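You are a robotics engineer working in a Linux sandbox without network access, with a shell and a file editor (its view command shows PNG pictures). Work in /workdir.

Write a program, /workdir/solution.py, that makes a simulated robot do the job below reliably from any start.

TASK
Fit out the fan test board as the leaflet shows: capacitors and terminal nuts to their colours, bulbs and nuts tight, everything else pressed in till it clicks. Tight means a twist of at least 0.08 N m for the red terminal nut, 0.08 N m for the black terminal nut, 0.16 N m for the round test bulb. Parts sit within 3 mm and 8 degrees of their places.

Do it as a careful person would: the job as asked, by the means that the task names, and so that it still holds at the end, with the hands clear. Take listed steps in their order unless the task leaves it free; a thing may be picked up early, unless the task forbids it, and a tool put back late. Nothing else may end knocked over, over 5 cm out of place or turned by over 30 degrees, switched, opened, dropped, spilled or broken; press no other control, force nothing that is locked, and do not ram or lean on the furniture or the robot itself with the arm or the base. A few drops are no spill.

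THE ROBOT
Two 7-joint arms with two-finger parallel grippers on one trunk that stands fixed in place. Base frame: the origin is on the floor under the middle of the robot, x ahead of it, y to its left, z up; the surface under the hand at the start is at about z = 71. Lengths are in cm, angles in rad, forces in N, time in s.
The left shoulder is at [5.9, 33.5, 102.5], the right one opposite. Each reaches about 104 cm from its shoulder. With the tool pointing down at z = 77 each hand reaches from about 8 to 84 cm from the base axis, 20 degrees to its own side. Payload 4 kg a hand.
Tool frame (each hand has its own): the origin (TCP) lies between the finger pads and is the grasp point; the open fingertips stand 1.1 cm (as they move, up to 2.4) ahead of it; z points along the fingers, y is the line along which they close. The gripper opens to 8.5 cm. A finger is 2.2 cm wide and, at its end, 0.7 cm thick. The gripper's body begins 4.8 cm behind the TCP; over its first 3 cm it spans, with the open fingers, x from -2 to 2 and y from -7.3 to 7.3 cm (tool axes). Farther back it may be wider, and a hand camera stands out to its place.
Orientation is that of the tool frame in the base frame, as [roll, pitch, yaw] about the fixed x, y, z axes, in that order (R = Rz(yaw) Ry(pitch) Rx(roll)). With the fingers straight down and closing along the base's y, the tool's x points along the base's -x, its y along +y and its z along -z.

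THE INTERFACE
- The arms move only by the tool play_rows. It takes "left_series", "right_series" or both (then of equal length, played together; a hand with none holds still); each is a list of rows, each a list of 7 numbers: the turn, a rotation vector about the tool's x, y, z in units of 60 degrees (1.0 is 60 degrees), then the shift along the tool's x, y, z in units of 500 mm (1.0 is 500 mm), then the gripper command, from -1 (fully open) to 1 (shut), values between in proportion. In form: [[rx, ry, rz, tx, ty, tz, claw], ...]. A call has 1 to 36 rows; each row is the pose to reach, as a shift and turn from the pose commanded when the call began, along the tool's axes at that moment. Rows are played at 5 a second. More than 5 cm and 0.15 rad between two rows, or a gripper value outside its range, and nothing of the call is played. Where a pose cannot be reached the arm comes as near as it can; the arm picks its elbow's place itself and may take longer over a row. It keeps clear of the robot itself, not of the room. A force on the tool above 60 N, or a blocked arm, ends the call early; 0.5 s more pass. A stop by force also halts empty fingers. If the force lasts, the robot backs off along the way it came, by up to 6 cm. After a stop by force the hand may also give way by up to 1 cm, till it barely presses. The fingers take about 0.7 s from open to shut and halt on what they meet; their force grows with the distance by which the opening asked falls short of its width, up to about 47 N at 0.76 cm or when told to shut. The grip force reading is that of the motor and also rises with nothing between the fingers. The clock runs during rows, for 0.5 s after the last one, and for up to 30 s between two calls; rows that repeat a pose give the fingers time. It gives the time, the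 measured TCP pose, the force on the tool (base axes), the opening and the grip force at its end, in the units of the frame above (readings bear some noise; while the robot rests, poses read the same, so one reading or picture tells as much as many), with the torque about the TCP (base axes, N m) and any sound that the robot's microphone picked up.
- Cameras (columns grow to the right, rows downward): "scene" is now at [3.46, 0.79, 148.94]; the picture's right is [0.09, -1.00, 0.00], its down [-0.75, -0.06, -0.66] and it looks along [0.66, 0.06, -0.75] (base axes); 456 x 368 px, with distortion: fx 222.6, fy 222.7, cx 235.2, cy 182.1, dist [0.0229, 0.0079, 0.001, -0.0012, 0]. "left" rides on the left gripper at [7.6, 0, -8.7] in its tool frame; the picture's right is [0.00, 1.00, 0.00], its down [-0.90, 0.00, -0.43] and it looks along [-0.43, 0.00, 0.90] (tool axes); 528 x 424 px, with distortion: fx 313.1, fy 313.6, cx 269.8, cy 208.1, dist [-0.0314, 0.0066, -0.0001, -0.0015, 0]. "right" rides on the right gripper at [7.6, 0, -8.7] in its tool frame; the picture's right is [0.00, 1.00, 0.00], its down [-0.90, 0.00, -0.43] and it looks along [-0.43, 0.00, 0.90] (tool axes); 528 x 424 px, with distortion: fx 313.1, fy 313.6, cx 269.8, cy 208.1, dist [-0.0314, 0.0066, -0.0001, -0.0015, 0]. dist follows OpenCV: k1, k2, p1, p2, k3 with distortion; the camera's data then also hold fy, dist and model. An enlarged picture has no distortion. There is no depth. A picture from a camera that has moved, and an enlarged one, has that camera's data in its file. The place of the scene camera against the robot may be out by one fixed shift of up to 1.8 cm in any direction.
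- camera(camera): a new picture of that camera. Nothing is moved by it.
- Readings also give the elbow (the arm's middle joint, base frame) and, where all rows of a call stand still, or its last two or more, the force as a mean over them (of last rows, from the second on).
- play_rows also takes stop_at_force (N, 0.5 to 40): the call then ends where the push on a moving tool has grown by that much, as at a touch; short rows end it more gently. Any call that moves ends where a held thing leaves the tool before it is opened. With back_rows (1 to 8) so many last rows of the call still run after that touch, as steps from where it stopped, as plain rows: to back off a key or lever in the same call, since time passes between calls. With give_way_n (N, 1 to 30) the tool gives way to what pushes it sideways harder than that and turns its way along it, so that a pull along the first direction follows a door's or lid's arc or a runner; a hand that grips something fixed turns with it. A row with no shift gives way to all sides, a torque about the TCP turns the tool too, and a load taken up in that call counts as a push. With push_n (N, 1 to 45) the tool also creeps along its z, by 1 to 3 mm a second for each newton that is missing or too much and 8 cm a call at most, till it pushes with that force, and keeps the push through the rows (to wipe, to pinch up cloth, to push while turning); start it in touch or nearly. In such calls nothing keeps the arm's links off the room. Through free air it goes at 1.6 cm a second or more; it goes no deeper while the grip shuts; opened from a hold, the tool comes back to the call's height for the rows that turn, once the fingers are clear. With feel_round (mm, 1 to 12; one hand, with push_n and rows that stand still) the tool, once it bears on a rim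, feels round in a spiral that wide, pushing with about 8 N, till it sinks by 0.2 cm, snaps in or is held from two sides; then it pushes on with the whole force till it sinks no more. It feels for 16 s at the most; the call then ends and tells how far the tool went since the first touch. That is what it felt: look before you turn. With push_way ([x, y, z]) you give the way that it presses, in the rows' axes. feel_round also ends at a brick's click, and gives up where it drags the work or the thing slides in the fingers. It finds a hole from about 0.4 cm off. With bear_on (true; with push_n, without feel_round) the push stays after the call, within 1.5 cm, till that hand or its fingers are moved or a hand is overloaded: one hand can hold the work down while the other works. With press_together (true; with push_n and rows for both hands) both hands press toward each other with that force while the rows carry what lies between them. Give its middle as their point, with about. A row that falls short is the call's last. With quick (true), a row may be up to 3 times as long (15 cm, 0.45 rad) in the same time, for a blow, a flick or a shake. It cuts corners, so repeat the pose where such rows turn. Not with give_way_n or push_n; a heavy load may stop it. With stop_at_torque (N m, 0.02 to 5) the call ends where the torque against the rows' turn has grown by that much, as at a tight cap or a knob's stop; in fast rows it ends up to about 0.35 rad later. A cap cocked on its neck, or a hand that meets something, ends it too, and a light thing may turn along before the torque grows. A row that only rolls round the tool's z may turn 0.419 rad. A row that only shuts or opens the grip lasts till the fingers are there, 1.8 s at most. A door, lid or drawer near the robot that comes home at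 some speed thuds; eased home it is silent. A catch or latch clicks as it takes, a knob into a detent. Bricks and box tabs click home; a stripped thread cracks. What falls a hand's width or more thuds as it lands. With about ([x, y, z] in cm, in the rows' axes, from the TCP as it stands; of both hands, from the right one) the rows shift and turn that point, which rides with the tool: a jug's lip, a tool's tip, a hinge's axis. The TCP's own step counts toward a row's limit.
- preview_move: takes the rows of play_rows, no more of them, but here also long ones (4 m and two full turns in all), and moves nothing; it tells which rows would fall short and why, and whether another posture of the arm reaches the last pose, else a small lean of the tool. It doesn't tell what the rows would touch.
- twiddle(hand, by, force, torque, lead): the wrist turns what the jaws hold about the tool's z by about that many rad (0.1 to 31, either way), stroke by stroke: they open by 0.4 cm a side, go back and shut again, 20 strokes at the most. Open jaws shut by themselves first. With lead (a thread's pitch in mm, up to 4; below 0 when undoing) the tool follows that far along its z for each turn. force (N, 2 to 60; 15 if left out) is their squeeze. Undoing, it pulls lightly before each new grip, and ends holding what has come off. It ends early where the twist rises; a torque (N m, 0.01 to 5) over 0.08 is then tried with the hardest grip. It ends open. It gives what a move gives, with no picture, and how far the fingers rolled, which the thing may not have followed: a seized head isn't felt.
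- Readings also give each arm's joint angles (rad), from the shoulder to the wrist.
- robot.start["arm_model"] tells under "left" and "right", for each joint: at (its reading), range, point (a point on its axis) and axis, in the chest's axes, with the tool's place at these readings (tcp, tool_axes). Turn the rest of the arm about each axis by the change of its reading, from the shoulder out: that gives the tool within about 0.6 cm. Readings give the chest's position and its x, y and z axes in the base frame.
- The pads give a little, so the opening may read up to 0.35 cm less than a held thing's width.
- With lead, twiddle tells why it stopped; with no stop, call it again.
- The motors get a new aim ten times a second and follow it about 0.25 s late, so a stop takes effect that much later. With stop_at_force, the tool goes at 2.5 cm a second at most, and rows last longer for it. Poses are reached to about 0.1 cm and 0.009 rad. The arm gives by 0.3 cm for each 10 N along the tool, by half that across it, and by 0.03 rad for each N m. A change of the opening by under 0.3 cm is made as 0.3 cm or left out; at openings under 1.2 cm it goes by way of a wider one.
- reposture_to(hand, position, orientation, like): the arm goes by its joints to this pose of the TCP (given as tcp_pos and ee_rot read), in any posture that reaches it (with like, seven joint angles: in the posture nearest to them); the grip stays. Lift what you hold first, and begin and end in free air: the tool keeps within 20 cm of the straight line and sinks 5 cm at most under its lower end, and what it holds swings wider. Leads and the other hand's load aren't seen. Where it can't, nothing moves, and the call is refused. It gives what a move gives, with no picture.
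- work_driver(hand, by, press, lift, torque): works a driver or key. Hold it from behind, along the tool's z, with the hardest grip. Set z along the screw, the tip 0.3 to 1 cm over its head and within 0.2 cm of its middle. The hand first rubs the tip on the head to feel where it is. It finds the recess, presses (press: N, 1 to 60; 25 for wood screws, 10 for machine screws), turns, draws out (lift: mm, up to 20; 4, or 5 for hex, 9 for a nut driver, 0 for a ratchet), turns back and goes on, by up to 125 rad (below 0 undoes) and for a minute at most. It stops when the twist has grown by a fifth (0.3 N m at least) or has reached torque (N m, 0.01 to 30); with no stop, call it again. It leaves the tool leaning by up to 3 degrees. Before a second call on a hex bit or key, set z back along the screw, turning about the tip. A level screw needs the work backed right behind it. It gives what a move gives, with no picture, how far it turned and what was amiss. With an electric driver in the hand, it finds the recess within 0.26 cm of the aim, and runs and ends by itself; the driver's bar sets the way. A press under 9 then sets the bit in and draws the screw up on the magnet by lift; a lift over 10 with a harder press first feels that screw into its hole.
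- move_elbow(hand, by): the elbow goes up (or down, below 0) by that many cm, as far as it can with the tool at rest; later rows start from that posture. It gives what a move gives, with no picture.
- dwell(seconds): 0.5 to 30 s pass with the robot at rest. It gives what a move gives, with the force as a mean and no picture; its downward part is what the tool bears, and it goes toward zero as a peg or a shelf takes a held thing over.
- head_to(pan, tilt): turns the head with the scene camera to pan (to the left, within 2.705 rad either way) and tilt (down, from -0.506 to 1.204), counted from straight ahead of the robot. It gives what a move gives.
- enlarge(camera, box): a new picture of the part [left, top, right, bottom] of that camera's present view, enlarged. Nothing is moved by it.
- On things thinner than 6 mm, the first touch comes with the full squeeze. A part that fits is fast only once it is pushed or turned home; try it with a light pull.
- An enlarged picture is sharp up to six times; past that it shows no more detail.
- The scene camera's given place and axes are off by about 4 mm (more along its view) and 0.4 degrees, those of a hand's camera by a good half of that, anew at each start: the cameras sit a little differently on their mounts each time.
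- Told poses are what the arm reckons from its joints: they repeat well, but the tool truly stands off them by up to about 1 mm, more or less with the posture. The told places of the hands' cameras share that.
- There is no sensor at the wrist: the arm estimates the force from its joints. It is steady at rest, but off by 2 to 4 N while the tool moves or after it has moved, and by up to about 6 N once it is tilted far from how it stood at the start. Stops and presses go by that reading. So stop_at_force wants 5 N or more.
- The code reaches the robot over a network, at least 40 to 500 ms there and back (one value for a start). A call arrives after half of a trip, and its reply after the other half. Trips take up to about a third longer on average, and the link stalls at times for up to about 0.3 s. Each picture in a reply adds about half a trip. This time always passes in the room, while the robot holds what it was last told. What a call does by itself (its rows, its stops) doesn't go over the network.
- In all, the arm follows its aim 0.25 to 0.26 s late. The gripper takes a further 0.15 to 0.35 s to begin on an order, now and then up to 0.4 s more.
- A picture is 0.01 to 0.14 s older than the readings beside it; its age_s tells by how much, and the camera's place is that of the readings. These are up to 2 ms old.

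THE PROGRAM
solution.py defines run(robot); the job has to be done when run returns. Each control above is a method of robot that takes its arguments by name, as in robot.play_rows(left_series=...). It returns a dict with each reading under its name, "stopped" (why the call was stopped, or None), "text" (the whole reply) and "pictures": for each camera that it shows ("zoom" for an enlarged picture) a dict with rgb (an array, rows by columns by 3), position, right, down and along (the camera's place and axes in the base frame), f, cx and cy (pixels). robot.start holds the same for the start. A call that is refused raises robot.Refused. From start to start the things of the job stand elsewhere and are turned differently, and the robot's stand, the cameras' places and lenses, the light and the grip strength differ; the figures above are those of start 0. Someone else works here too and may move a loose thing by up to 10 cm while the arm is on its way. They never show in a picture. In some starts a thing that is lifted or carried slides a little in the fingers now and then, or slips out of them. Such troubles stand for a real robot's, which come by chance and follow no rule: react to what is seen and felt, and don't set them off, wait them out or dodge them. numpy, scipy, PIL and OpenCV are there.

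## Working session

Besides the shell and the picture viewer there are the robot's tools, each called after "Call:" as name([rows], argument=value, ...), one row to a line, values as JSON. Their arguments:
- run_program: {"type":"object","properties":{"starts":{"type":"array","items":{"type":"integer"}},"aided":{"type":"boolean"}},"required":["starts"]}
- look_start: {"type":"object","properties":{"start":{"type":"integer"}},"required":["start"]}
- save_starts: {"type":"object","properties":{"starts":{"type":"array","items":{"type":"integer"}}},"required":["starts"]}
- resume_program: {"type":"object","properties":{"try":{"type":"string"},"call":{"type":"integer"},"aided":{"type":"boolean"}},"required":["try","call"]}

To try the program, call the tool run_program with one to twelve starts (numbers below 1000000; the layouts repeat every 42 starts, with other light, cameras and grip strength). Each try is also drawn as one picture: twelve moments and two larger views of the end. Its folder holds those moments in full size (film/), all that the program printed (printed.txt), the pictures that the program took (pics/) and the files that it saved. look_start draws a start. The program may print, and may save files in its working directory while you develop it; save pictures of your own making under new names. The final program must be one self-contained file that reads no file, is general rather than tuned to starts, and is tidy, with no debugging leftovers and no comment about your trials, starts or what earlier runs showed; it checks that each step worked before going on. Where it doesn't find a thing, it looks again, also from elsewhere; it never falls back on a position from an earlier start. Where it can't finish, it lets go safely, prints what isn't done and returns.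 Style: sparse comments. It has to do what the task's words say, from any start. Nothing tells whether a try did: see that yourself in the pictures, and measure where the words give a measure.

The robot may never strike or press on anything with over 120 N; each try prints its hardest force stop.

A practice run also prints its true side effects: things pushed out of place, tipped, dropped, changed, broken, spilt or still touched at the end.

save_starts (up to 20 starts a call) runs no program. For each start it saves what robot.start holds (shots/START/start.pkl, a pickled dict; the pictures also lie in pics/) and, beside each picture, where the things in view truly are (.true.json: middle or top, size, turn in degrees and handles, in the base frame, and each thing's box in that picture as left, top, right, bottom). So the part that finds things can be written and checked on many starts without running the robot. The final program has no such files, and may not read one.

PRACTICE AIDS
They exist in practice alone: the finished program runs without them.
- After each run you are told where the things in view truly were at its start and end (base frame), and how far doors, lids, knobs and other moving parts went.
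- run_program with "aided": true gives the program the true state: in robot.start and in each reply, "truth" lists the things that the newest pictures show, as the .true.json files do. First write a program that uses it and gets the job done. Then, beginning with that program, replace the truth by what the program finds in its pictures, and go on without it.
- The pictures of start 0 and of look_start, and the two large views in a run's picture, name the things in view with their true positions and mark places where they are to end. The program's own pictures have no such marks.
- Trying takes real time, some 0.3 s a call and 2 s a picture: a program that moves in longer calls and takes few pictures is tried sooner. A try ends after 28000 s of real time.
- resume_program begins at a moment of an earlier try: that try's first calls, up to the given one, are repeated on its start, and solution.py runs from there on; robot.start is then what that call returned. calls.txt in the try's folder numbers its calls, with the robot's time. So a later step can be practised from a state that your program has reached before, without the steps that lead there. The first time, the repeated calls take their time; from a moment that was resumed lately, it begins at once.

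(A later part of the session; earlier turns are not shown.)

```bash
cd /workdir && sed -n 360,702p dev/g_job.py
```

```text
            return bench.board @ shift(z=job.depth + height) @ seat @ arm.grasp.G

        self.go(arm, over(2.5 + relief.lift(over(2.5), arm.cloud(), 0.7)), relief)
        if not self.check_grasp(arm):
            return False
        self.check_board(arm, job, 8)
        for attempt in range(3):
            if not arm.creep(over(0.8)):
                break
            if not self.check_grasp(arm):
                arm.rise(relief)
                return False
            self.check_board(arm, job, 4.5)
            arm.move(over(0.45))
            arm.move(over(0.25))
            note('  aim', (arm.T - over(0.25))[:3, 3], gap(arm.T, over(0.25))[1] / DEG)  #D
            arm.creep(over(-job.depth - 0.2), 0.12)
            note('  TOUCH', job.kind.name, self.height(arm, job), 'of', job.depth, (arm.T - over(0))[:2, 3])  #D
            if self.height(arm, job) > -job.entry and not self.clicked:
                arm.push(10, [arm.T] * 5, feel_round=3 + attempt)
                arm.press(3)
                note('  FELT', self.height(arm, job), (arm.T - over(0))[:2, 3])  #D
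                if self.has_entered(arm, job) and not self.clicked:
                    arm.doubt = "touched"
                    self.check_grasp(arm)
            if self.clicked and not job.pitch or self.has_entered(arm, job):
                return True
            arm.doubt = "failed"
            arm.move(moved(arm.T, EZ * max(0.5, 0.3 - self.height(arm, job))), 0.5)
        raise Setback(f"the {job.kind.name} does not go in")

    def leave_in_place(self, arm, job):
        arm.part.T = arm.load
        job.receive(arm.part, self.bench.board)
        self.let_go(arm, 0.35)
        self.draw_out(arm)

    def give_up_place(self, job, why):
        part, job.part = job.part, None
        part.T = self.bench.board @ job.seat
        part.lose()
        raise Setback(f"the {job.kind.name} {why}")

    def press_in(self, arm, job):
        """Presses the held part home as hard as the grip bears."""
        if not self.clicked:
            arm.press(26)
            note('  PUSHED', job.kind.name, (inv(self.bench.board @ job.seat) @ arm.load)[:3, 3], angle(arm.load[:3, 2], EZ) / DEG, self.clicked, arm.reading('contact_force'))  #D
            arm.press(3)
        if not self.clicked:
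            arm.doubt = "touched"
            self.check_grasp(arm)
            if not self.has_entered(arm, job, True):
                raise Setback(f"the {job.kind.name} slid in the fingers")
        job.done = self.clicked
        self.leave_in_place(arm, job)

    def thumb(self, job):
        """Presses on the part's top with shut fingers till it clicks."""
        bench, shape = self.bench, job.kind.shape
        tilts = np.array([0, 15, -15, 30, -30])
        R = about(EY, tilts * DEG) @ FINGERS_DOWN
        edge = np.stack([0.9 * np.sign(-R[:, 2, 0].round(3)), 0 * tilts, fingertip(0) + 0 * tilts], 1)
        tips = Grasps(pose(R, shape.high[2] * EZ - np.einsum("nij,nj->ni", R, edge)), 0 * tilts, 0.02 * np.abs(tilts))
        relief, poses = Relief(bench, job.part), job.seat @ pose(yaws(30 if job.kind.round else 90))
        costs = np.array([hold_costs(arm, relief, bench.board @ poses, tips, 47, 2.0, (0.0,))[0] for arm in self.arms])
        costs += [[[0.003 * gap(arm.T, bench.board @ job.seat)[0] + 0.1 * gap(arm.T, bench.board @ T @ tips.G[0])[1]]
                   for T in poses] for arm in self.arms]
        if not np.isfinite(costs.min()):
            return
        side, turned, k = np.unravel_index(costs.argmin(), costs.shape)
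        arm, home = self.arms[side], poses[turned] @ tips.G[k]
        self.go(arm, bench.board @ shift(z=job.depth + 4) @ home, Relief(bench), 4.0)
        self.check_board(arm, job, 8)
        arm.opening = 0.0
        arm.creep(bench.board @ shift(z=job.proud + 0.7) @ home)
        arm.creep(bench.board @ shift(z=-0.9) @ home, 0.2)
        touch = (inv(bench.board) @ arm.T - home)[2, 3]
        note('  thumb touches', touch, 'expected', job.proud)  #D
        for force in (35, 45):
            if not self.clicked and -0.6 < touch < job.depth - job.entry + 0.25:
                arm.press(force)
                note('  THUMB', job.kind.name, arm.side, tilts[k], force, (inv(bench.board) @ arm.T - home)[:3, 3], self.clicked, arm.reading('contact_force'))  #D
        if touch > -0.6:
            arm.press(3)
        job.done, job.proud = self.clicked, float(np.clip((inv(bench.board) @ arm.T - home)[2, 3], 0, job.depth))
        arm.move(bench.board @ shift(z=job.depth + 4) @ home, 1.5)
        if touch <= -0.6 and not job.done:
            self.give_up_place(job, "is not in its place")

    def catch_thread(self, arm, job, relief):
        """Turns the held part under light pressure, so that a light pull no longer lifts it."""
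        axis, globe = (self.bench.board @ job.seat)[:3, 3], job.kind.shape.globe
        for _ in range(2):
            if globe:  # the socket holds the foot, so the bulb stands straight once its globe is over the middle
                arm.push(5, line_to(arm.T, moved(arm.T, (axis - apply(arm.load, globe[1])) * (1, 1, 0)), 0.1))
            start, pivot = arm.T, axis if globe else arm.load[:3, 3]
            ahead = np.array(swivel(start, pivot, np.clip(arm.roll_left, 0.05, 2.2)))
            free = np.isfinite(relief.crowding(ahead, hand_cloud(float(arm.grasp.width), 0.35)))
            free[:4] = True
            arm.push(7, [start, *ahead[:np.argmin([*(free & arm.link.is_steady(ahead)), False])]])
            arm.press(3)
            note('  THREAD', gap(start, arm.T)[1], 'height', self.height(arm, job), (axis - apply(arm.load, job.kind.shape.middle))[:2])  #D
            if not self.has_entered(arm, job) or arm.is_held_down():
                break
            arm.play(swivel(arm.T, pivot, -gap(start, arm.T)[1]))
            arm.creep(moved(start, -0.5 * EZ), 0.12)
        if not self.has_entered(arm, job):
            raise Setback(f"the thread of the {job.kind.name} does not catch")
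        self.leave_in_place(arm, job)

    def screw(self, job):
        """Turns a threaded part down, stroke by stroke, till the twist shows that it is tight."""
        bench, relief, is_nut = self.bench, Relief(self.bench, job.part), job.kind.family == "nut"
        plans = [(*strokes(arm, relief, bench.board @ job.seat, TURNING[job.kind.family]), arm) for arm in self.arms]
        _, grasp, first, last, arm = min(plans, key=lambda plan: plan[0] + 0.003 * gap(plan[4].T, bench.board)[0])
        if grasp is None:
            raise Setback(f"no hand can turn the {job.kind.name}")
        note('  turn', arm.side, first, last, _, round(angle(grasp.G[:3, 2], -EZ) / DEG))  #D

        def hold(by=0.0):
            height = max(0.0, job.proud - job.turned / (2 * np.pi) * job.pitch)
            return bench.board @ job.seat @ pose(about(EZ, first - by), height * EZ) @ grasp.G

        def sweep(start, end):
            angles = np.linspace(start, end, int(abs(end - start) / (0.38 if is_nut else 0.12)) + 2)[1:]
            if is_nut:
                return [arm.T @ pose(about(EZ, a - start)) for a in angles]
            return [moved(hold(a), -EZ * max(0, a - start) / (2 * np.pi) * job.pitch) for a in angles]

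        self.go(arm, moved(hold((first - last) / 2), 5 * EZ), Relief(bench), grasp.width + 0.7)
        arm.play(swivel(arm.T, (bench.board @ job.seat)[:3, 3], (last - first) / 2))  # winds the wrist the right way
        self.check_board(arm, job, 8)
        if not self.reach_down(arm, hold(), Relief(bench)):
            return self.draw_out(arm)
        stops, limit = 0, job.turned + 1.6 * job.run
        while job.turned < limit:
            before = arm.T
            if is_nut and job.turned > job.run + 2:
                reply = arm.call("twiddle", hand=arm.side, by=min(first - last, 2.0), lead=10 * job.pitch, torque=0.16)
                job.done, by = "torque asked" in str(reply["stopped"]), reply.get("fingers rolled", 0)
                arm.opening = grasp.width + 0.7
            else:
                arm.grip(grasp.width - (0.4 if is_nut else 0.6))
                if abs(arm.width - grasp.width) > 0.36:
                    arm.grip(grasp.width + 0.7)
                    break
                before, rows = arm.T, sweep(0, np.clip(arm.roll_left, 0.3, first - last))
                why = arm.play(rows) if is_nut else arm.play(rows, stop_at_torque=0.35)
                by = (0.4 - rotvec(arm.T[:3, :3] @ before[:3, :3].T)[2]) % (2 * np.pi) - 0.4
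                stops = stops + 1 if why and by < 0.6 else 0
                job.done = not is_nut and by < 0.25 and stops >= (2 if job.turned > 0.95 * job.run else 4)
                note('  STROKE', by, job.turned, arm.T[2, 3] - hold()[2, 3], arm.width, arm.reading('moment'), arm.reading('contact_force'), arm.reading('grasp_force'))  #D
                is_jammed = np.linalg.norm(arm.reading("contact_force")) > 16
                arm.grip(grasp.width + 0.7)
                if is_jammed and not job.done:
                    break
            job.turned += max(by, 0.3)
            if job.done:
                break
            arm.play(sweep((0.4 - rotvec(arm.T[:3, :3] @ hold()[:3, :3].T)[2]) % (2 * np.pi) - 0.4, 0))
            arm.move(hold())
        note('  SCREWED', job.kind.name, job.turned, job.done)  #D
        arm.move(moved(arm.T, 5 * EZ), 1)

    def tug(self, job):
        """Takes hold of a part that would not go home and pulls lightly: if it is loose, it comes out again."""
        bench, part = self.bench, job.part
        part.T = bench.board @ job.seat
        planner = Planner(self.arms, bench, part, job)
        arm = min(self.arms, key=lambda arm: planner.seat_costs[arm].min())
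        grasp = planner.grasps[planner.seat_costs[arm].argmin()]
        place = shift(z=job.proud) @ inv(bench.board) @ planner.seating(arm, single(grasp))[1][0] @ grasp.G
        self.go(arm, bench.board @ shift(z=5) @ place, Relief(bench), grasp.width + 0.7)
        self.check_board(arm, job, 8)
        if not (self.reach_down(arm, bench.board @ place, Relief(bench)) and self.shut(arm, part, grasp)):
            self.draw_out(arm)
            self.give_up_place(job, "does not stand as it should")
        if arm.is_held_down():
            job.done = not job.pitch and job.proud < 0.2
            self.let_go(arm, 0.35)
            part.held = False
        else:
            job.part = part.bay = None
        self.draw_out(arm)

    # ------------------------------------------------------------ the order of work

    def choose(self, job):
        """The part of the job's kind that is easiest to fit, and how to take it."""
        bench = self.bench
        for part in bench.parts:
            if part.T is None and part.astray:
                part.astray = False
                self.inspect(part.last_seen, 13)
        if not any(p.kind is job.kind for p in bench.loose()):
            self.seek(next(p for p in bench.parts if p.kind is job.kind and p.bay is None))
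        for part in bench.loose():
            if job.takes(part.kind, part.T, bench.board):
                job.receive(part, bench.board)
                raise Setback(f"the {part.kind.name} already stands in its place")
        plans = [(p, Planner(self.arms, bench, p, job).from_rest(p.T)) for p in bench.loose() if p.kind is job.kind]
        return min(plans, key=lambda plan: plan[1].cost + plan[0].setbacks)

    def make_room(self, part, step, job):
        """For a part that is hard to take: what to move to a clearing first, if that is the better way."""
        shifted = Planner(self.arms, self.bench, part, job).to_clearing()
        ways = [(step.cost, part, step), (shifted.cost + 4.5, part, shifted)]
        for near in self.bench.loose():
            if near is not part and np.linalg.norm(near.centre - part.centre) < 8:
                shifted = Planner(self.arms, self.bench, near, job).to_clearing()
                freed = Planner(self.arms, self.bench, part, job, near).from_rest(part.T)
                ways.append((shifted.cost + freed.cost + 1.5, near, shifted))
        note('  ways', [(round(float(c), 1), p.kind.name) for c, p, _ in ways])  #D
        return min(ways, key=first_of)[1:]

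    def work_free(self, part, job):
        """For a part that no proper grasp reaches: slides it free, or gives a makeshift way to lift it out."""
        planner, phase = Planner(self.arms, self.bench, part, job), part.setbacks % 3
        step = planner.rescue() if phase == 1 else Step()
        if step.action or phase != 2 and self.nudge(part, planner):
            return step
        eased = Planner(self.arms, self.bench, part, job)
        eased.relief.relax(min(0.35, 0.1 + 0.05 * part.setbacks))
        step = min(eased.to_clearing(), eased.rescue())
        note('  RELAXED', part.setbacks, step.cost)  #D
        if step.action or phase == 2 and self.nudge(part, planner):
            return step
        part.lose()
        raise Setback(f"there is no way to take the {part.kind.name}")

    def fetch(self, job):
        part, step = self.choose(job)
        if step.cost > 6.5:
            part, step = self.make_room(part, step, job)
        if not step.action:
            step = self.work_free(part, job)
        if not step.action:
            return
        plan_note(job, step)  #D
        self.pick(part, step)
        if step.action == "shift" and part.held:
            self.put_aside(step.arm)
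            part.setbacks += 1

    def bring(self, job):
        """Takes a part of the job's kind to its place, a step at a time."""
        for _ in range(16):
            arm = next((arm for arm in self.arms if arm.part), None)
            if arm is None:
                self.fetch(job)
                continue
            planner = Planner(self.arms, self.bench, arm.part, job)
            step = planner.from_hand(arm) if arm.part.kind is job.kind else Step()
            plan_note(job, step)  #D
            self.readings["clicked"] = False
            if not step.action:
                arm.part.bad_holds.append(arm.grasp)
                self.put_aside(arm)
            elif step.action == "hand over":
                self.hand_over(arm, step, planner)
            elif step.action == "set down":
                self.set_down(arm, step, planner.relief)
            elif self.insert(arm, job, step, planner.relief):
                return self.catch_thread(arm, job, planner.relief) if job.pitch else self.press_in(arm, job)
        raise Setback(f"the {job.kind.name} does not get to its place")

    def recover(self, job, afresh):
        """Gives up a part that has slipped out and gets the hands clear; afresh also puts a held part down."""
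        for arm in self.arms:
            part, arm.part = arm.part, None
            if part:
                arm.grip(arm.opening)
                part.T = arm.load
                in_place = job.takes(part.kind, part.T, self.bench.board)
                if in_place and (not arm.pinches or self.clicked or arm.is_held_down()):
                    arm.part, job.done = part, self.clicked
                    self.leave_in_place(arm, job)
                elif arm.pinches:
                    arm.part, arm.doubt = part, "failed" if arm.doubt != "new" else "new"
                else:
                    part.lose()
            arm.rise(Relief(self.bench))
        for arm in self.arms:
            if arm.part and afresh:
                part = arm.part
                part.bad_holds.append(arm.grasp)
                self.put_aside(arm)
                if part.T is not None:
                    part.lose()

    def work(self, job):
        checkpoint(self, job)  #D
        self.readings["clicked"] = False
        deadline = self.readings["time"] + 900
        for attempt in range(8):
            try:
                if job.part is None:
                    self.bring(job)
                for step in (self.screw if job.pitch else self.thumb, self.tug):
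                    if not job.done:
                        step(job)
            except Missing as setback:
                return print(setback)
            except TROUBLE:
                note('SETBACK', sys.exc_info()[1] if isinstance(sys.exc_info()[1], Setback) else traceback.format_exc())  #D
                with contextlib.suppress(*TROUBLE):
                    self.recover(job, attempt % 2 == 1)
            if job.done or self.readings["time"] > deadline:
                return

    def stand_back(self):
        """Puts down whatever is held and takes the hands clear."""
        for arm in self.arms:
            with contextlib.suppress(*TROUBLE):
                if arm.part:
                    self.put_aside(arm)
            with contextlib.suppress(*TROUBLE):
                arm.rise(Relief(self.bench))
                arm.opening = arm.opening if arm.part else 8.5
                arm.park(Relief(self.bench))

    def run(self):
        try:
            self.take_stock()
            regulator = next(job for job in self.jobs if job.kind.name == "regulator")
            for job in self.jobs + self.jobs:
                if skip(job): continue  #D
                if not job.done and (job.kind.name != "knob" or regulator.part):
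                    self.work(job)
        except Setback as setback:
            print(setback)
        checkpoint(self, None)  #D
        if self.bench.board is not None:
            self.stand_back()
        for job in self.jobs:
            if not job.done:
                print("Not done:", job)


def run(robot):
    begin(robot)  #D
    Fitter(robot).run()
```

```bash
cd /workdir && sed -n 1,300p dev/f_plan.py
```

```text
# ---------------------------------------------------------------- grasps and routes

@functools.lru_cache(None)
def hand_cloud(width, slack):
    """Points on the hand when its fingers stand slack off a part of this width; the coarsest come first."""
    corners, rest = [], []
    boxes = hand_boxes(width + 2 * slack)
    for k, (size, centre, R) in enumerate(boxes + hand_boxes(width)[0:12:6]):
        finger, pad = k < 12 or k >= len(boxes), k % 6 < 2 and k < 12 or k >= len(boxes)
        half = size / 2 + (0 if pad else 0.15 if finger else 0.5)
        counts = np.ceil(2 * half / (0.45 if pad else 1.1 if finger else 2.6)).astype(int) + 1
        steps = np.array(list(itertools.product(*[np.linspace(-1, 1, n) for n in counts])))
        outer = (np.abs(steps) == 1).sum(1)
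        P = centre + steps * half @ R.T
        shown = (P[:, 2] > -21) & (P[:, 2] > -0.5 if k >= len(boxes) else True)
        corners.append(P[shown & (outer == 3)])
        rest.append(P[shown & (outer < 3) & (outer >= (2 if finger else 1))])
    return np.float32(np.vstack(corners + rest))


def hand_distance(width, P):
    """How far the points, given in the tool frame, keep from the hand."""
    P = np.float32(P)
    P[..., 1] = np.abs(P[..., 1])
    return np.min([(np.abs((P - np.float32(c)) @ np.float32(R)) - np.float32(size / 2)).max(-1).min(-1)
                   for size, c, R in hand_boxes(width)[6:]], 0)


class Relief:
    """A height map of the bench, also grown sideways by some margins."""

    CELL, SIZE = 0.1, np.array([800, 1300])
    MARGINS = ((0.1, 0.12, np.inf), (0.3, 0.2, 1.2), (0.55, 0.25, 0.35))

    def __init__(self, bench, *skip):
        self.corner, self.inland = bench.origin[:2, 3] - (32, 62), bench.origin[:2, 3] - (8, 35)
        self.top = np.full(self.SIZE, bench.table, np.float32)
        for shape, T in bench.things(*skip) + bench.traces():
            for planes, corners in zip(shape.hulls, shape.corners):
                V, n = (apply(T, corners)[:, :2] - self.corner) / self.CELL, planes[:, :3] @ T[:3, :3].T
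                low, high = (np.int32(v).clip(0, self.SIZE - 1) for v in (V.min(0), V.max(0) + 2))
                x, y = (self.corner[k] + self.CELL * np.arange(low[k], high[k]) - T[k, 3] for k in (0, 1))
                roof, floor = np.full((2, len(x), len(y)), 999.0) * [[[1]], [[-1]]]
                for (a, b, c), d in zip(n, planes[:, 3]):
                    z = T[2, 3] - (a * x[:, None] + b * y + d) / (c if abs(c) > 1e-4 else 1e-4)
                    np.minimum(roof, z, roof) if c > -1e-4 else np.maximum(floor, z, floor)
                cells = self.top[low[0]:high[0], low[1]:high[1]]
                np.maximum(cells, np.where(roof >= floor, roof, 0), cells, casting="unsafe")
        self.layers = [cv2.dilate(self.top, self.brush(r)) for r, _, _ in self.MARGINS]
        self.wide = cv2.dilate(self.top, np.ones((31, 31), np.uint8))

    def brush(self, radius):
        return cv2.getStructuringElement(cv2.MORPH_ELLIPSE, (2 * round(radius / self.CELL) + 1,) * 2)

    def relax(self, by):
        """Lets the fingers brush against things, for a part that cannot be had otherwise."""
        self.layers[0] = cv2.erode(self.top, self.brush(by)) - 0.5 * by

    def cells(self, P):
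        i, j = (np.int32((P[..., k] - np.float32(self.corner[k])) / self.CELL + 0.5).clip(0, self.SIZE[k] - 1)
                for k in (0, 1))
        return i * int(self.SIZE[1]) + j

    def crowding(self, T, cloud):
        """The cost of how near the cloud comes to things at each pose; infinite if it touches."""
        cost = np.zeros(len(T))
        for k in range(0, len(T), 400):
            P = apply(np.float32(T[k:k + 400]), cloud)
            cells = self.cells(P)
            for layer, (_, above, price) in reversed(list(zip(self.layers, self.MARGINS))):
                cost[k:k + 400][(P[..., 2] < layer.take(cells) + above).any(1)] = price
        return cost

    def lift(self, T, cloud, room=1.5):
        """How far each pose has to rise to pass over everything with room to spare."""
        P = apply(np.float32(T), cloud)
        return (self.wide.take(self.cells(P)) + room - P[..., 2]).max(-1).clip(0)


class Grasps:
    """Tool poses in a part's frame, with the width between the pads and how poor each hold is."""

    def __init__(self, G, width, flaw):
        self.G, self.width, self.flaw = (np.array(a, float) for a in (G, width, flaw))

    def __getitem__(self, k):
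        return Grasps(self.G[k], self.width[k], self.flaw[k])

    def __len__(self):
        return len(self.G)


# Per pair of faces: closing axis, width, height of their middle, half extents, least share under the pads, flaw.
JAWS = {"rocker": [(EX, 4.0, 1.3, (0, 1.05, 1.25), 0, 0), (EY, 2.2, 1.3, (1.95, 0, 1.25), 0, 0),
                   (EZ, 3.1, 1.55, (1.0, 0.8, 0), 0.6, 2.5)],
        "regulator": [(EX, 4.0, 1.3, (0, 2.15, 1.25), 0, 0), (EY, 4.4, 1.3, (1.95, 0, 1.25), 0, 0)],
        "knob": [(EY, 2.54, 0.85, (0, 0, 0.75), 0.5, 0), (EZ, 1.8, 0.9, (0.8, 0.8, 0), 0.5, 1)],
        "lens": [(EY, 1.7, 1.5, (0, 0, 0.5), 0.6, 0), (EY, 1.2, 0.5, (0, 0, 0.4), 0.6, 0.3),
                 (EZ, 2.6, 1.3, (0.3, 0.3, 0), 0.8, 2.5)],
        "capacitor": [(EY, 2.4, 2.2, (0, 0, 2.2), 0.2, 0), (EZ, 4.6, 2.3, (0.8, 0.8, 0), 0.6, 1)],
        "fuse": [(EX, 4.6, 0.7, (0, 0.7, 0.4), 0.6, 0), (EY, 2.0, 0.7, (2.0, 0, 0.4), 0.3, 0),
                 (EY, 1.2, 1.75, (1.4, 0, 0.35), 0.45, 0.6), (EZ, 3.5, 0.65, (1.1, 0.3, 0), 0.8, 3.5)],
        "link": [(EX, 3.2, 1.1, (0, 0.45, 0.85), 0.45, 0), (EY, 1.4, 1.1, (1.35, 0, 0.85), 0.25, 0),
                 (EZ, 3.5, 0.45, (1.0, 0.3, 0), 0.9, 3.5)],
        "nut": [(EY, 2.44, 0.8, (0, 0, 0.8), 0.45, 0), (EZ, 1.6, 0.8, (0.8, 0.8, 0), 0.5, 1)],
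        "bulb": [(EY, 4.5, 5.35, (0.7, 0, 0.7), 1, 0), (EY, 2.6, 1.4, (0, 0, 0.9), 0.6, 0),
                 *[(about(EX, a * DEG) @ EY, 4.5, 5.35, (0.4, 0, 0.4), 1, 2) for a in (-35, -18, 18, 35)]]}


@functools.lru_cache(None)
def grasps_of(family):
    shape, found = next(k.shape for k in KINDS.values() if k.family == family), []
    for axis, width, height, half, least, flaw in JAWS[family]:
        patch = np.unique(np.array(list(itertools.product(np.linspace(-1, 1, 13), repeat=3))) * half, axis=0)
        tip, own = fingertip(width), []
        fingers = np.array(list(itertools.product(np.linspace(-1.2, 1.2, 9), (width / 2, -width / 2),
                                                  tip + 0.1 - np.arange(0, 4, 0.3))))
        fingers = np.vstack([fingers, hand_cloud(width, 0.0)[:120]])
        for a in np.arange(0, 360, 15) * DEG:
            R = frame(about(axis, a) @ (-EZ if axis is EX else np.cross(axis, EX)), axis)
            u, _, v = (patch @ R).T
            for depth, aside in itertools.product((0.35, 0.6, 0.85, 1.1, 1.4, 1.8, 2.3), np.arange(-3, 4) * 0.45):
                within = np.abs(u - aside) < 1.06
                front = v[within].min(initial=9) + depth
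                under = within & (v < front)
                if under.mean() >= max(least, 0.01) and front < v.max() + 0.9:
                    G = pose(R, height * EZ + R @ (aside, 0, front - tip))
                    if shape.distance(apply(G, fingers)).min() > -0.04:
                        off = 0.3 * abs(u[under].mean() - aside) + 0.1 * abs(aside) + 0.15 / (front - v[under].mean())
                        own.append((G, np.hypot(u[under].std(), v[under].std()), off + 1.2 * (depth < 0.5)))
        firmest = min(0.7, max(o[1] for o in own))
        found += [(G, width, flaw + off + 2 * max(0, 1 - firm / firmest) ** 2) for G, firm, off in own]
    return Grasps(*zip(*found))


def makeshift_grasps(shape, T):
    """All pinches from above that would lift a part lying at T, be it by a corner or a pin."""
    P = np.stack(np.meshgrid(*[np.arange(a, b + 0.05, 0.11) for a, b in zip(shape.low, shape.high)]), -1)
    P, up, found = P[np.abs(shape.distance(P) + 0.04) < 0.06], T[2, :3], []
    for yaw, tilt, roll in itertools.product(range(0, 180, 12), range(-45, 46, 15), (0, -14, 14)):
        R = T[:3, :3].T @ about(EZ, yaw * DEG) @ about(EX, roll * DEG) @ about(EY, tilt * DEG) @ FINGERS_DOWN
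        Q = P @ R
        x, y, z = Q.T
        for aside in np.arange(x.min() - 0.5, x.max() + 0.6, 0.35):
            outward = np.abs(x - aside) - 1.1
            for front in z[outward < 0].min() + np.array([0.45, 0.7, 1.0, 1.5, 2.1]):
                inset = np.minimum(-outward, front - z)
                under, well_under = Q[inset > 0], y[inset > 0.25]
                if len(well_under) < 15:
                    continue
                low, high = under[:, 1].min(), under[:, 1].max()
                slope = max(high - well_under.max(), well_under.min() - low) / 0.25
                if slope > 0.6 or not 1 < high - low < 7.8:
                    continue
                touch = under[under[:, 1] > high - 0.1].mean(0) - under[under[:, 1] < low + 0.1].mean(0)
                askew, way = np.hypot(touch[0], touch[2]) / touch[1], up @ R
                passed = y[(np.abs(x - way[0] - aside) < 1.1) & (z - way[2] < front)]
                if askew < 0.4 and np.all((passed > low - 0.1) & (passed < high + 0.1)):
                    width = round(5 * (high - low + 0.05)) / 5
                    G = pose(R, R @ (aside, (low + high) / 2, front - fingertip(width)))
                    flaw = 3 * slope + 4 * askew + 0.5 / inset.max() ** 2
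                    found += [(G @ twin, width, flaw) for twin in pose(yaws(180))]
    return found


def single(grasp):
    return Grasps([grasp.G], [grasp.width], [grasp.flaw])


class Step:
    """A move with a part: what to do, by which arm, with which grasp, where; and the cost of its whole route."""

    def __init__(self, cost=np.inf, action=None, arm=None, grasp=None, T=None, slack=0.5):
        self.cost, self.arm, self.grasp, self.T, self.slack = cost, arm, grasp, T, slack
        self.action = action if np.isfinite(cost) else None

    def __lt__(self, other):
        return self.cost < other.cost


GAZE = np.array([-0.43, 0, 0.903])
HANDOVER, SET_DOWN = 2.2, 2.6


def straight_up(T):
    """The way out from between a tool's fingers that is nearest to upward."""
    y = T[..., :3, 1]
    return unit(EZ - y * y[..., 2:])


def hold_costs(arm, relief, poses, grasps, lean=50, care=1.0, slacks=(0.5, 0.3, 0.17)):
    """The cost of each grasp on the part at each pose, and the slack that the fingers may have there."""
    T = poses[:, None] @ grasps.G
    tilt, slant = np.arccos(-T[..., 2, 2].clip(-1, 1)) / DEG, np.arccos(-(T[..., 2, :3] @ GAZE).clip(-1, 1)) / DEG
    awkward = 0.6 * (tilt / 40) ** 2 + 0.5 * ((slant - 40).clip(0) / 25) ** 2
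    cost = grasps.flaw + care * awkward + 4 * T[..., 2, 1] ** 2
    cost[(tilt > lean) | (np.abs(T[..., 2, 1]) > 0.55)] = np.inf
    slack, use = np.zeros(cost.shape), np.isfinite(cost)
    if use.any():
        strain = arm.link.solve(T[use])[1]
        cost[use] += np.where(strain < 0.85, 1.3 * strain ** 2, np.inf)
    for width in np.unique(grasps.width):
        use = np.isfinite(cost) & (grasps.width == width)
        U, crowd, room = T[use], np.full(use.sum(), np.inf), np.zeros(use.sum())
        for k, s in enumerate(slacks):
            cloud, todo = hand_cloud(width, s), np.nonzero(crowd > 0.7 * k * k)[0]
            todo = todo[np.isfinite(relief.crowding(U[todo], cloud[:160]))]
            price = relief.crowding(U[todo], cloud) + 0.7 * k * k
            aslant = np.abs(U[todo, 2, 1]) > 0.1
            above = U[todo[aslant]]
            above[:, :3, 3] += 1.2 * straight_up(above)
            price[aslant] += relief.crowding(above, cloud)
            better = price < crowd[todo]
            crowd[todo[better]], room[todo[better]] = price[better], s
        cost[use] += crowd
        slack[use] = room
    return cost, slack


def relay(kind, givers, giving, takers, taking):
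    """The cheapest way to pass the part between two hands: the cost, the giver's index and the taker's grasp."""
    twins = kind.twins[::6] if kind.round else kind.twins
    i, j = (np.argsort(c)[:n][np.isfinite(np.sort(c)[:n])] for c, n in ((giving, 90), (taking, 90)))
    i, j, k = (a.ravel() for a in np.meshgrid(i, j, np.arange(len(twins))))
    offset = inv(givers.G[i]) @ twins[k] @ takers.G[j]
    apart = np.arccos(offset[:, 2, 2].clip(-1, 1)) / DEG
    bound = giving[i] + taking[j] + HANDOVER + ((apart - 115) / 70) ** 2
    order = np.array([n for n in np.argsort(bound) if apart[n] > 74], int)
    best = np.inf, None, None
    for batch in np.split(order, np.arange(250, len(order), 250)):
        if not len(batch) or bound[batch[0]] > best[0] - 0.1:
            break
        for a, b in set(zip(givers.width[i[batch]], takers.width[j[batch]])):
            n, cloud = batch[(givers.width[i[batch]] == a) & (takers.width[j[batch]] == b)], hand_cloud(b, 0.45)
            n = n[hand_distance(a, apply(offset[n], cloud[:160])) > 0.2][:40]
            if len(n):
                room = np.minimum(hand_distance(a, apply(offset[n], cloud)),
                                  hand_distance(a + 0.8, apply(offset[n], hand_cloud(b, 0.0))) + 0.1)
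                cost = np.where(room > 0.2, bound[n] + 3 * (0.6 - room).clip(0), np.inf)
                m = n[cost.argmin()]
                if cost.min() < best[0]:
                    best = cost.min(), i[m], Grasps(twins[k[m]] @ takers.G[j[m]], b, takers.flaw[j[m]])
    return best


class Planner:
    """Finds the cheapest route for a part: straight in, through the other hand, or by way of a free spot."""

    def __init__(self, arms, bench, part, job, *without):
        self.arms, self.bench, self.part, self.kind, self.job = arms, bench, part, part.kind, job
        self.relief, self.grasps, self.ends = Relief(bench, part, *without), grasps_of(part.kind.family), {}
        self.here = next((arm.T for arm in arms if arm.part is part), part.T)[:3, 3]
        for bad in part.bad_holds:
            alike = (self.grasps.width == bad.width) & (np.abs(self.grasps.G[:, 2, 2] - bad.G[2, 2]) < 0.25)
            self.grasps = Grasps(self.grasps.G, self.grasps.width, self.grasps.flaw + 0.7 * alike)

    def other(self, arm):
        return self.arms[self.arms[0] is arm]

    def seating(self, arm, grasps):
        """The cost of fitting the part with each grasp, and the best of the poses that come to the same."""
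        poses, family = self.bench.board @ self.job.seat @ self.kind.twins, self.kind.family
        cost = hold_costs(arm, self.relief, poses, grasps, 9 if family == "nut" else 47, 2.0, (0.35,))[0]
        pinch = grasps.G[:, :3, 3] + grasps.G[:, :3, 2] * (fingertip(grasps.width) - 0.7)[:, None]
        cost += grasps.flaw + 0.8 * np.linalg.norm(pinch[:, :2], axis=1)
        if family == "bulb":  # the camera has to see the base past the globe
            eye = unit(apply(grasps.G, arm.mount[None, :3, 3])[:, 0] - self.kind.shape.globe[1])
            cost += 0.1 * (54 - np.arccos(eye[:, 2]) / DEG).clip(0, 25)
        if family in ("nut", "bulb"):
            use = np.isfinite(cost)
            cost[use] += np.where(arm.link.is_steady((poses[:, None] @ grasps.G)[use]), 0, np.inf)
            ahead = np.mean([np.roll(cost, k, 0).clip(None, 12) for k in range(7)], 0)
            cost = np.where(np.isfinite(np.roll(cost, 3, 0)), (cost + ahead) / 2, np.inf)
        return cost.min(0), poses[cost.argmin(0)]

    def spots(self):
        """Points of the table and the mats, and what it costs that they are uneven, hemmed in or out of the way."""
        relief, top = self.relief, self.relief.top
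        spots = apply(self.bench.origin, np.array([(x, y, 0) for x in np.arange(-18, 9) for y in np.arange(-44, 45)]))
        steps = cv2.morphologyEx(top, cv2.MORPH_GRADIENT, np.ones((3, 3), np.uint8))
        level, room = (cv2.distanceTransform(np.uint8(free), cv2.DIST_L2, 5).take(relief.cells(spots)) * relief.CELL
                       for free in (steps < 0.2, top < self.bench.table + 1.2))
        spots[:, 2] = top.take(relief.cells(spots))
        return spots, (5 * (self.kind.shape.reach + 0.5 - level).clip(0) - room.clip(0, 6.5) + 20 * (room == 0)
                       + 0.2 * (np.abs(spots[:, 0] - 53) - 10).clip(0))

    def clearing(self, between_arms=False):
        """A level spot with room around it: near the part, or where both arms reach it."""
        spots, cost = self.spots
        far = 0.2 * np.abs(spots[:, 1]) if between_arms else 0.06 * np.linalg.norm(spots - self.here, axis=1)
        return spots[(cost + far).argmin()]

    def resting(self, rest, spot):
        """The part in this rest on the spot, in twelve turns."""
        R, shape = yaws(30) @ rest, self.kind.shape
        return pose(R, spot + EZ * ((shape.middle - shape.points) @ rest[2]).max() - R @ shape.middle)
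```

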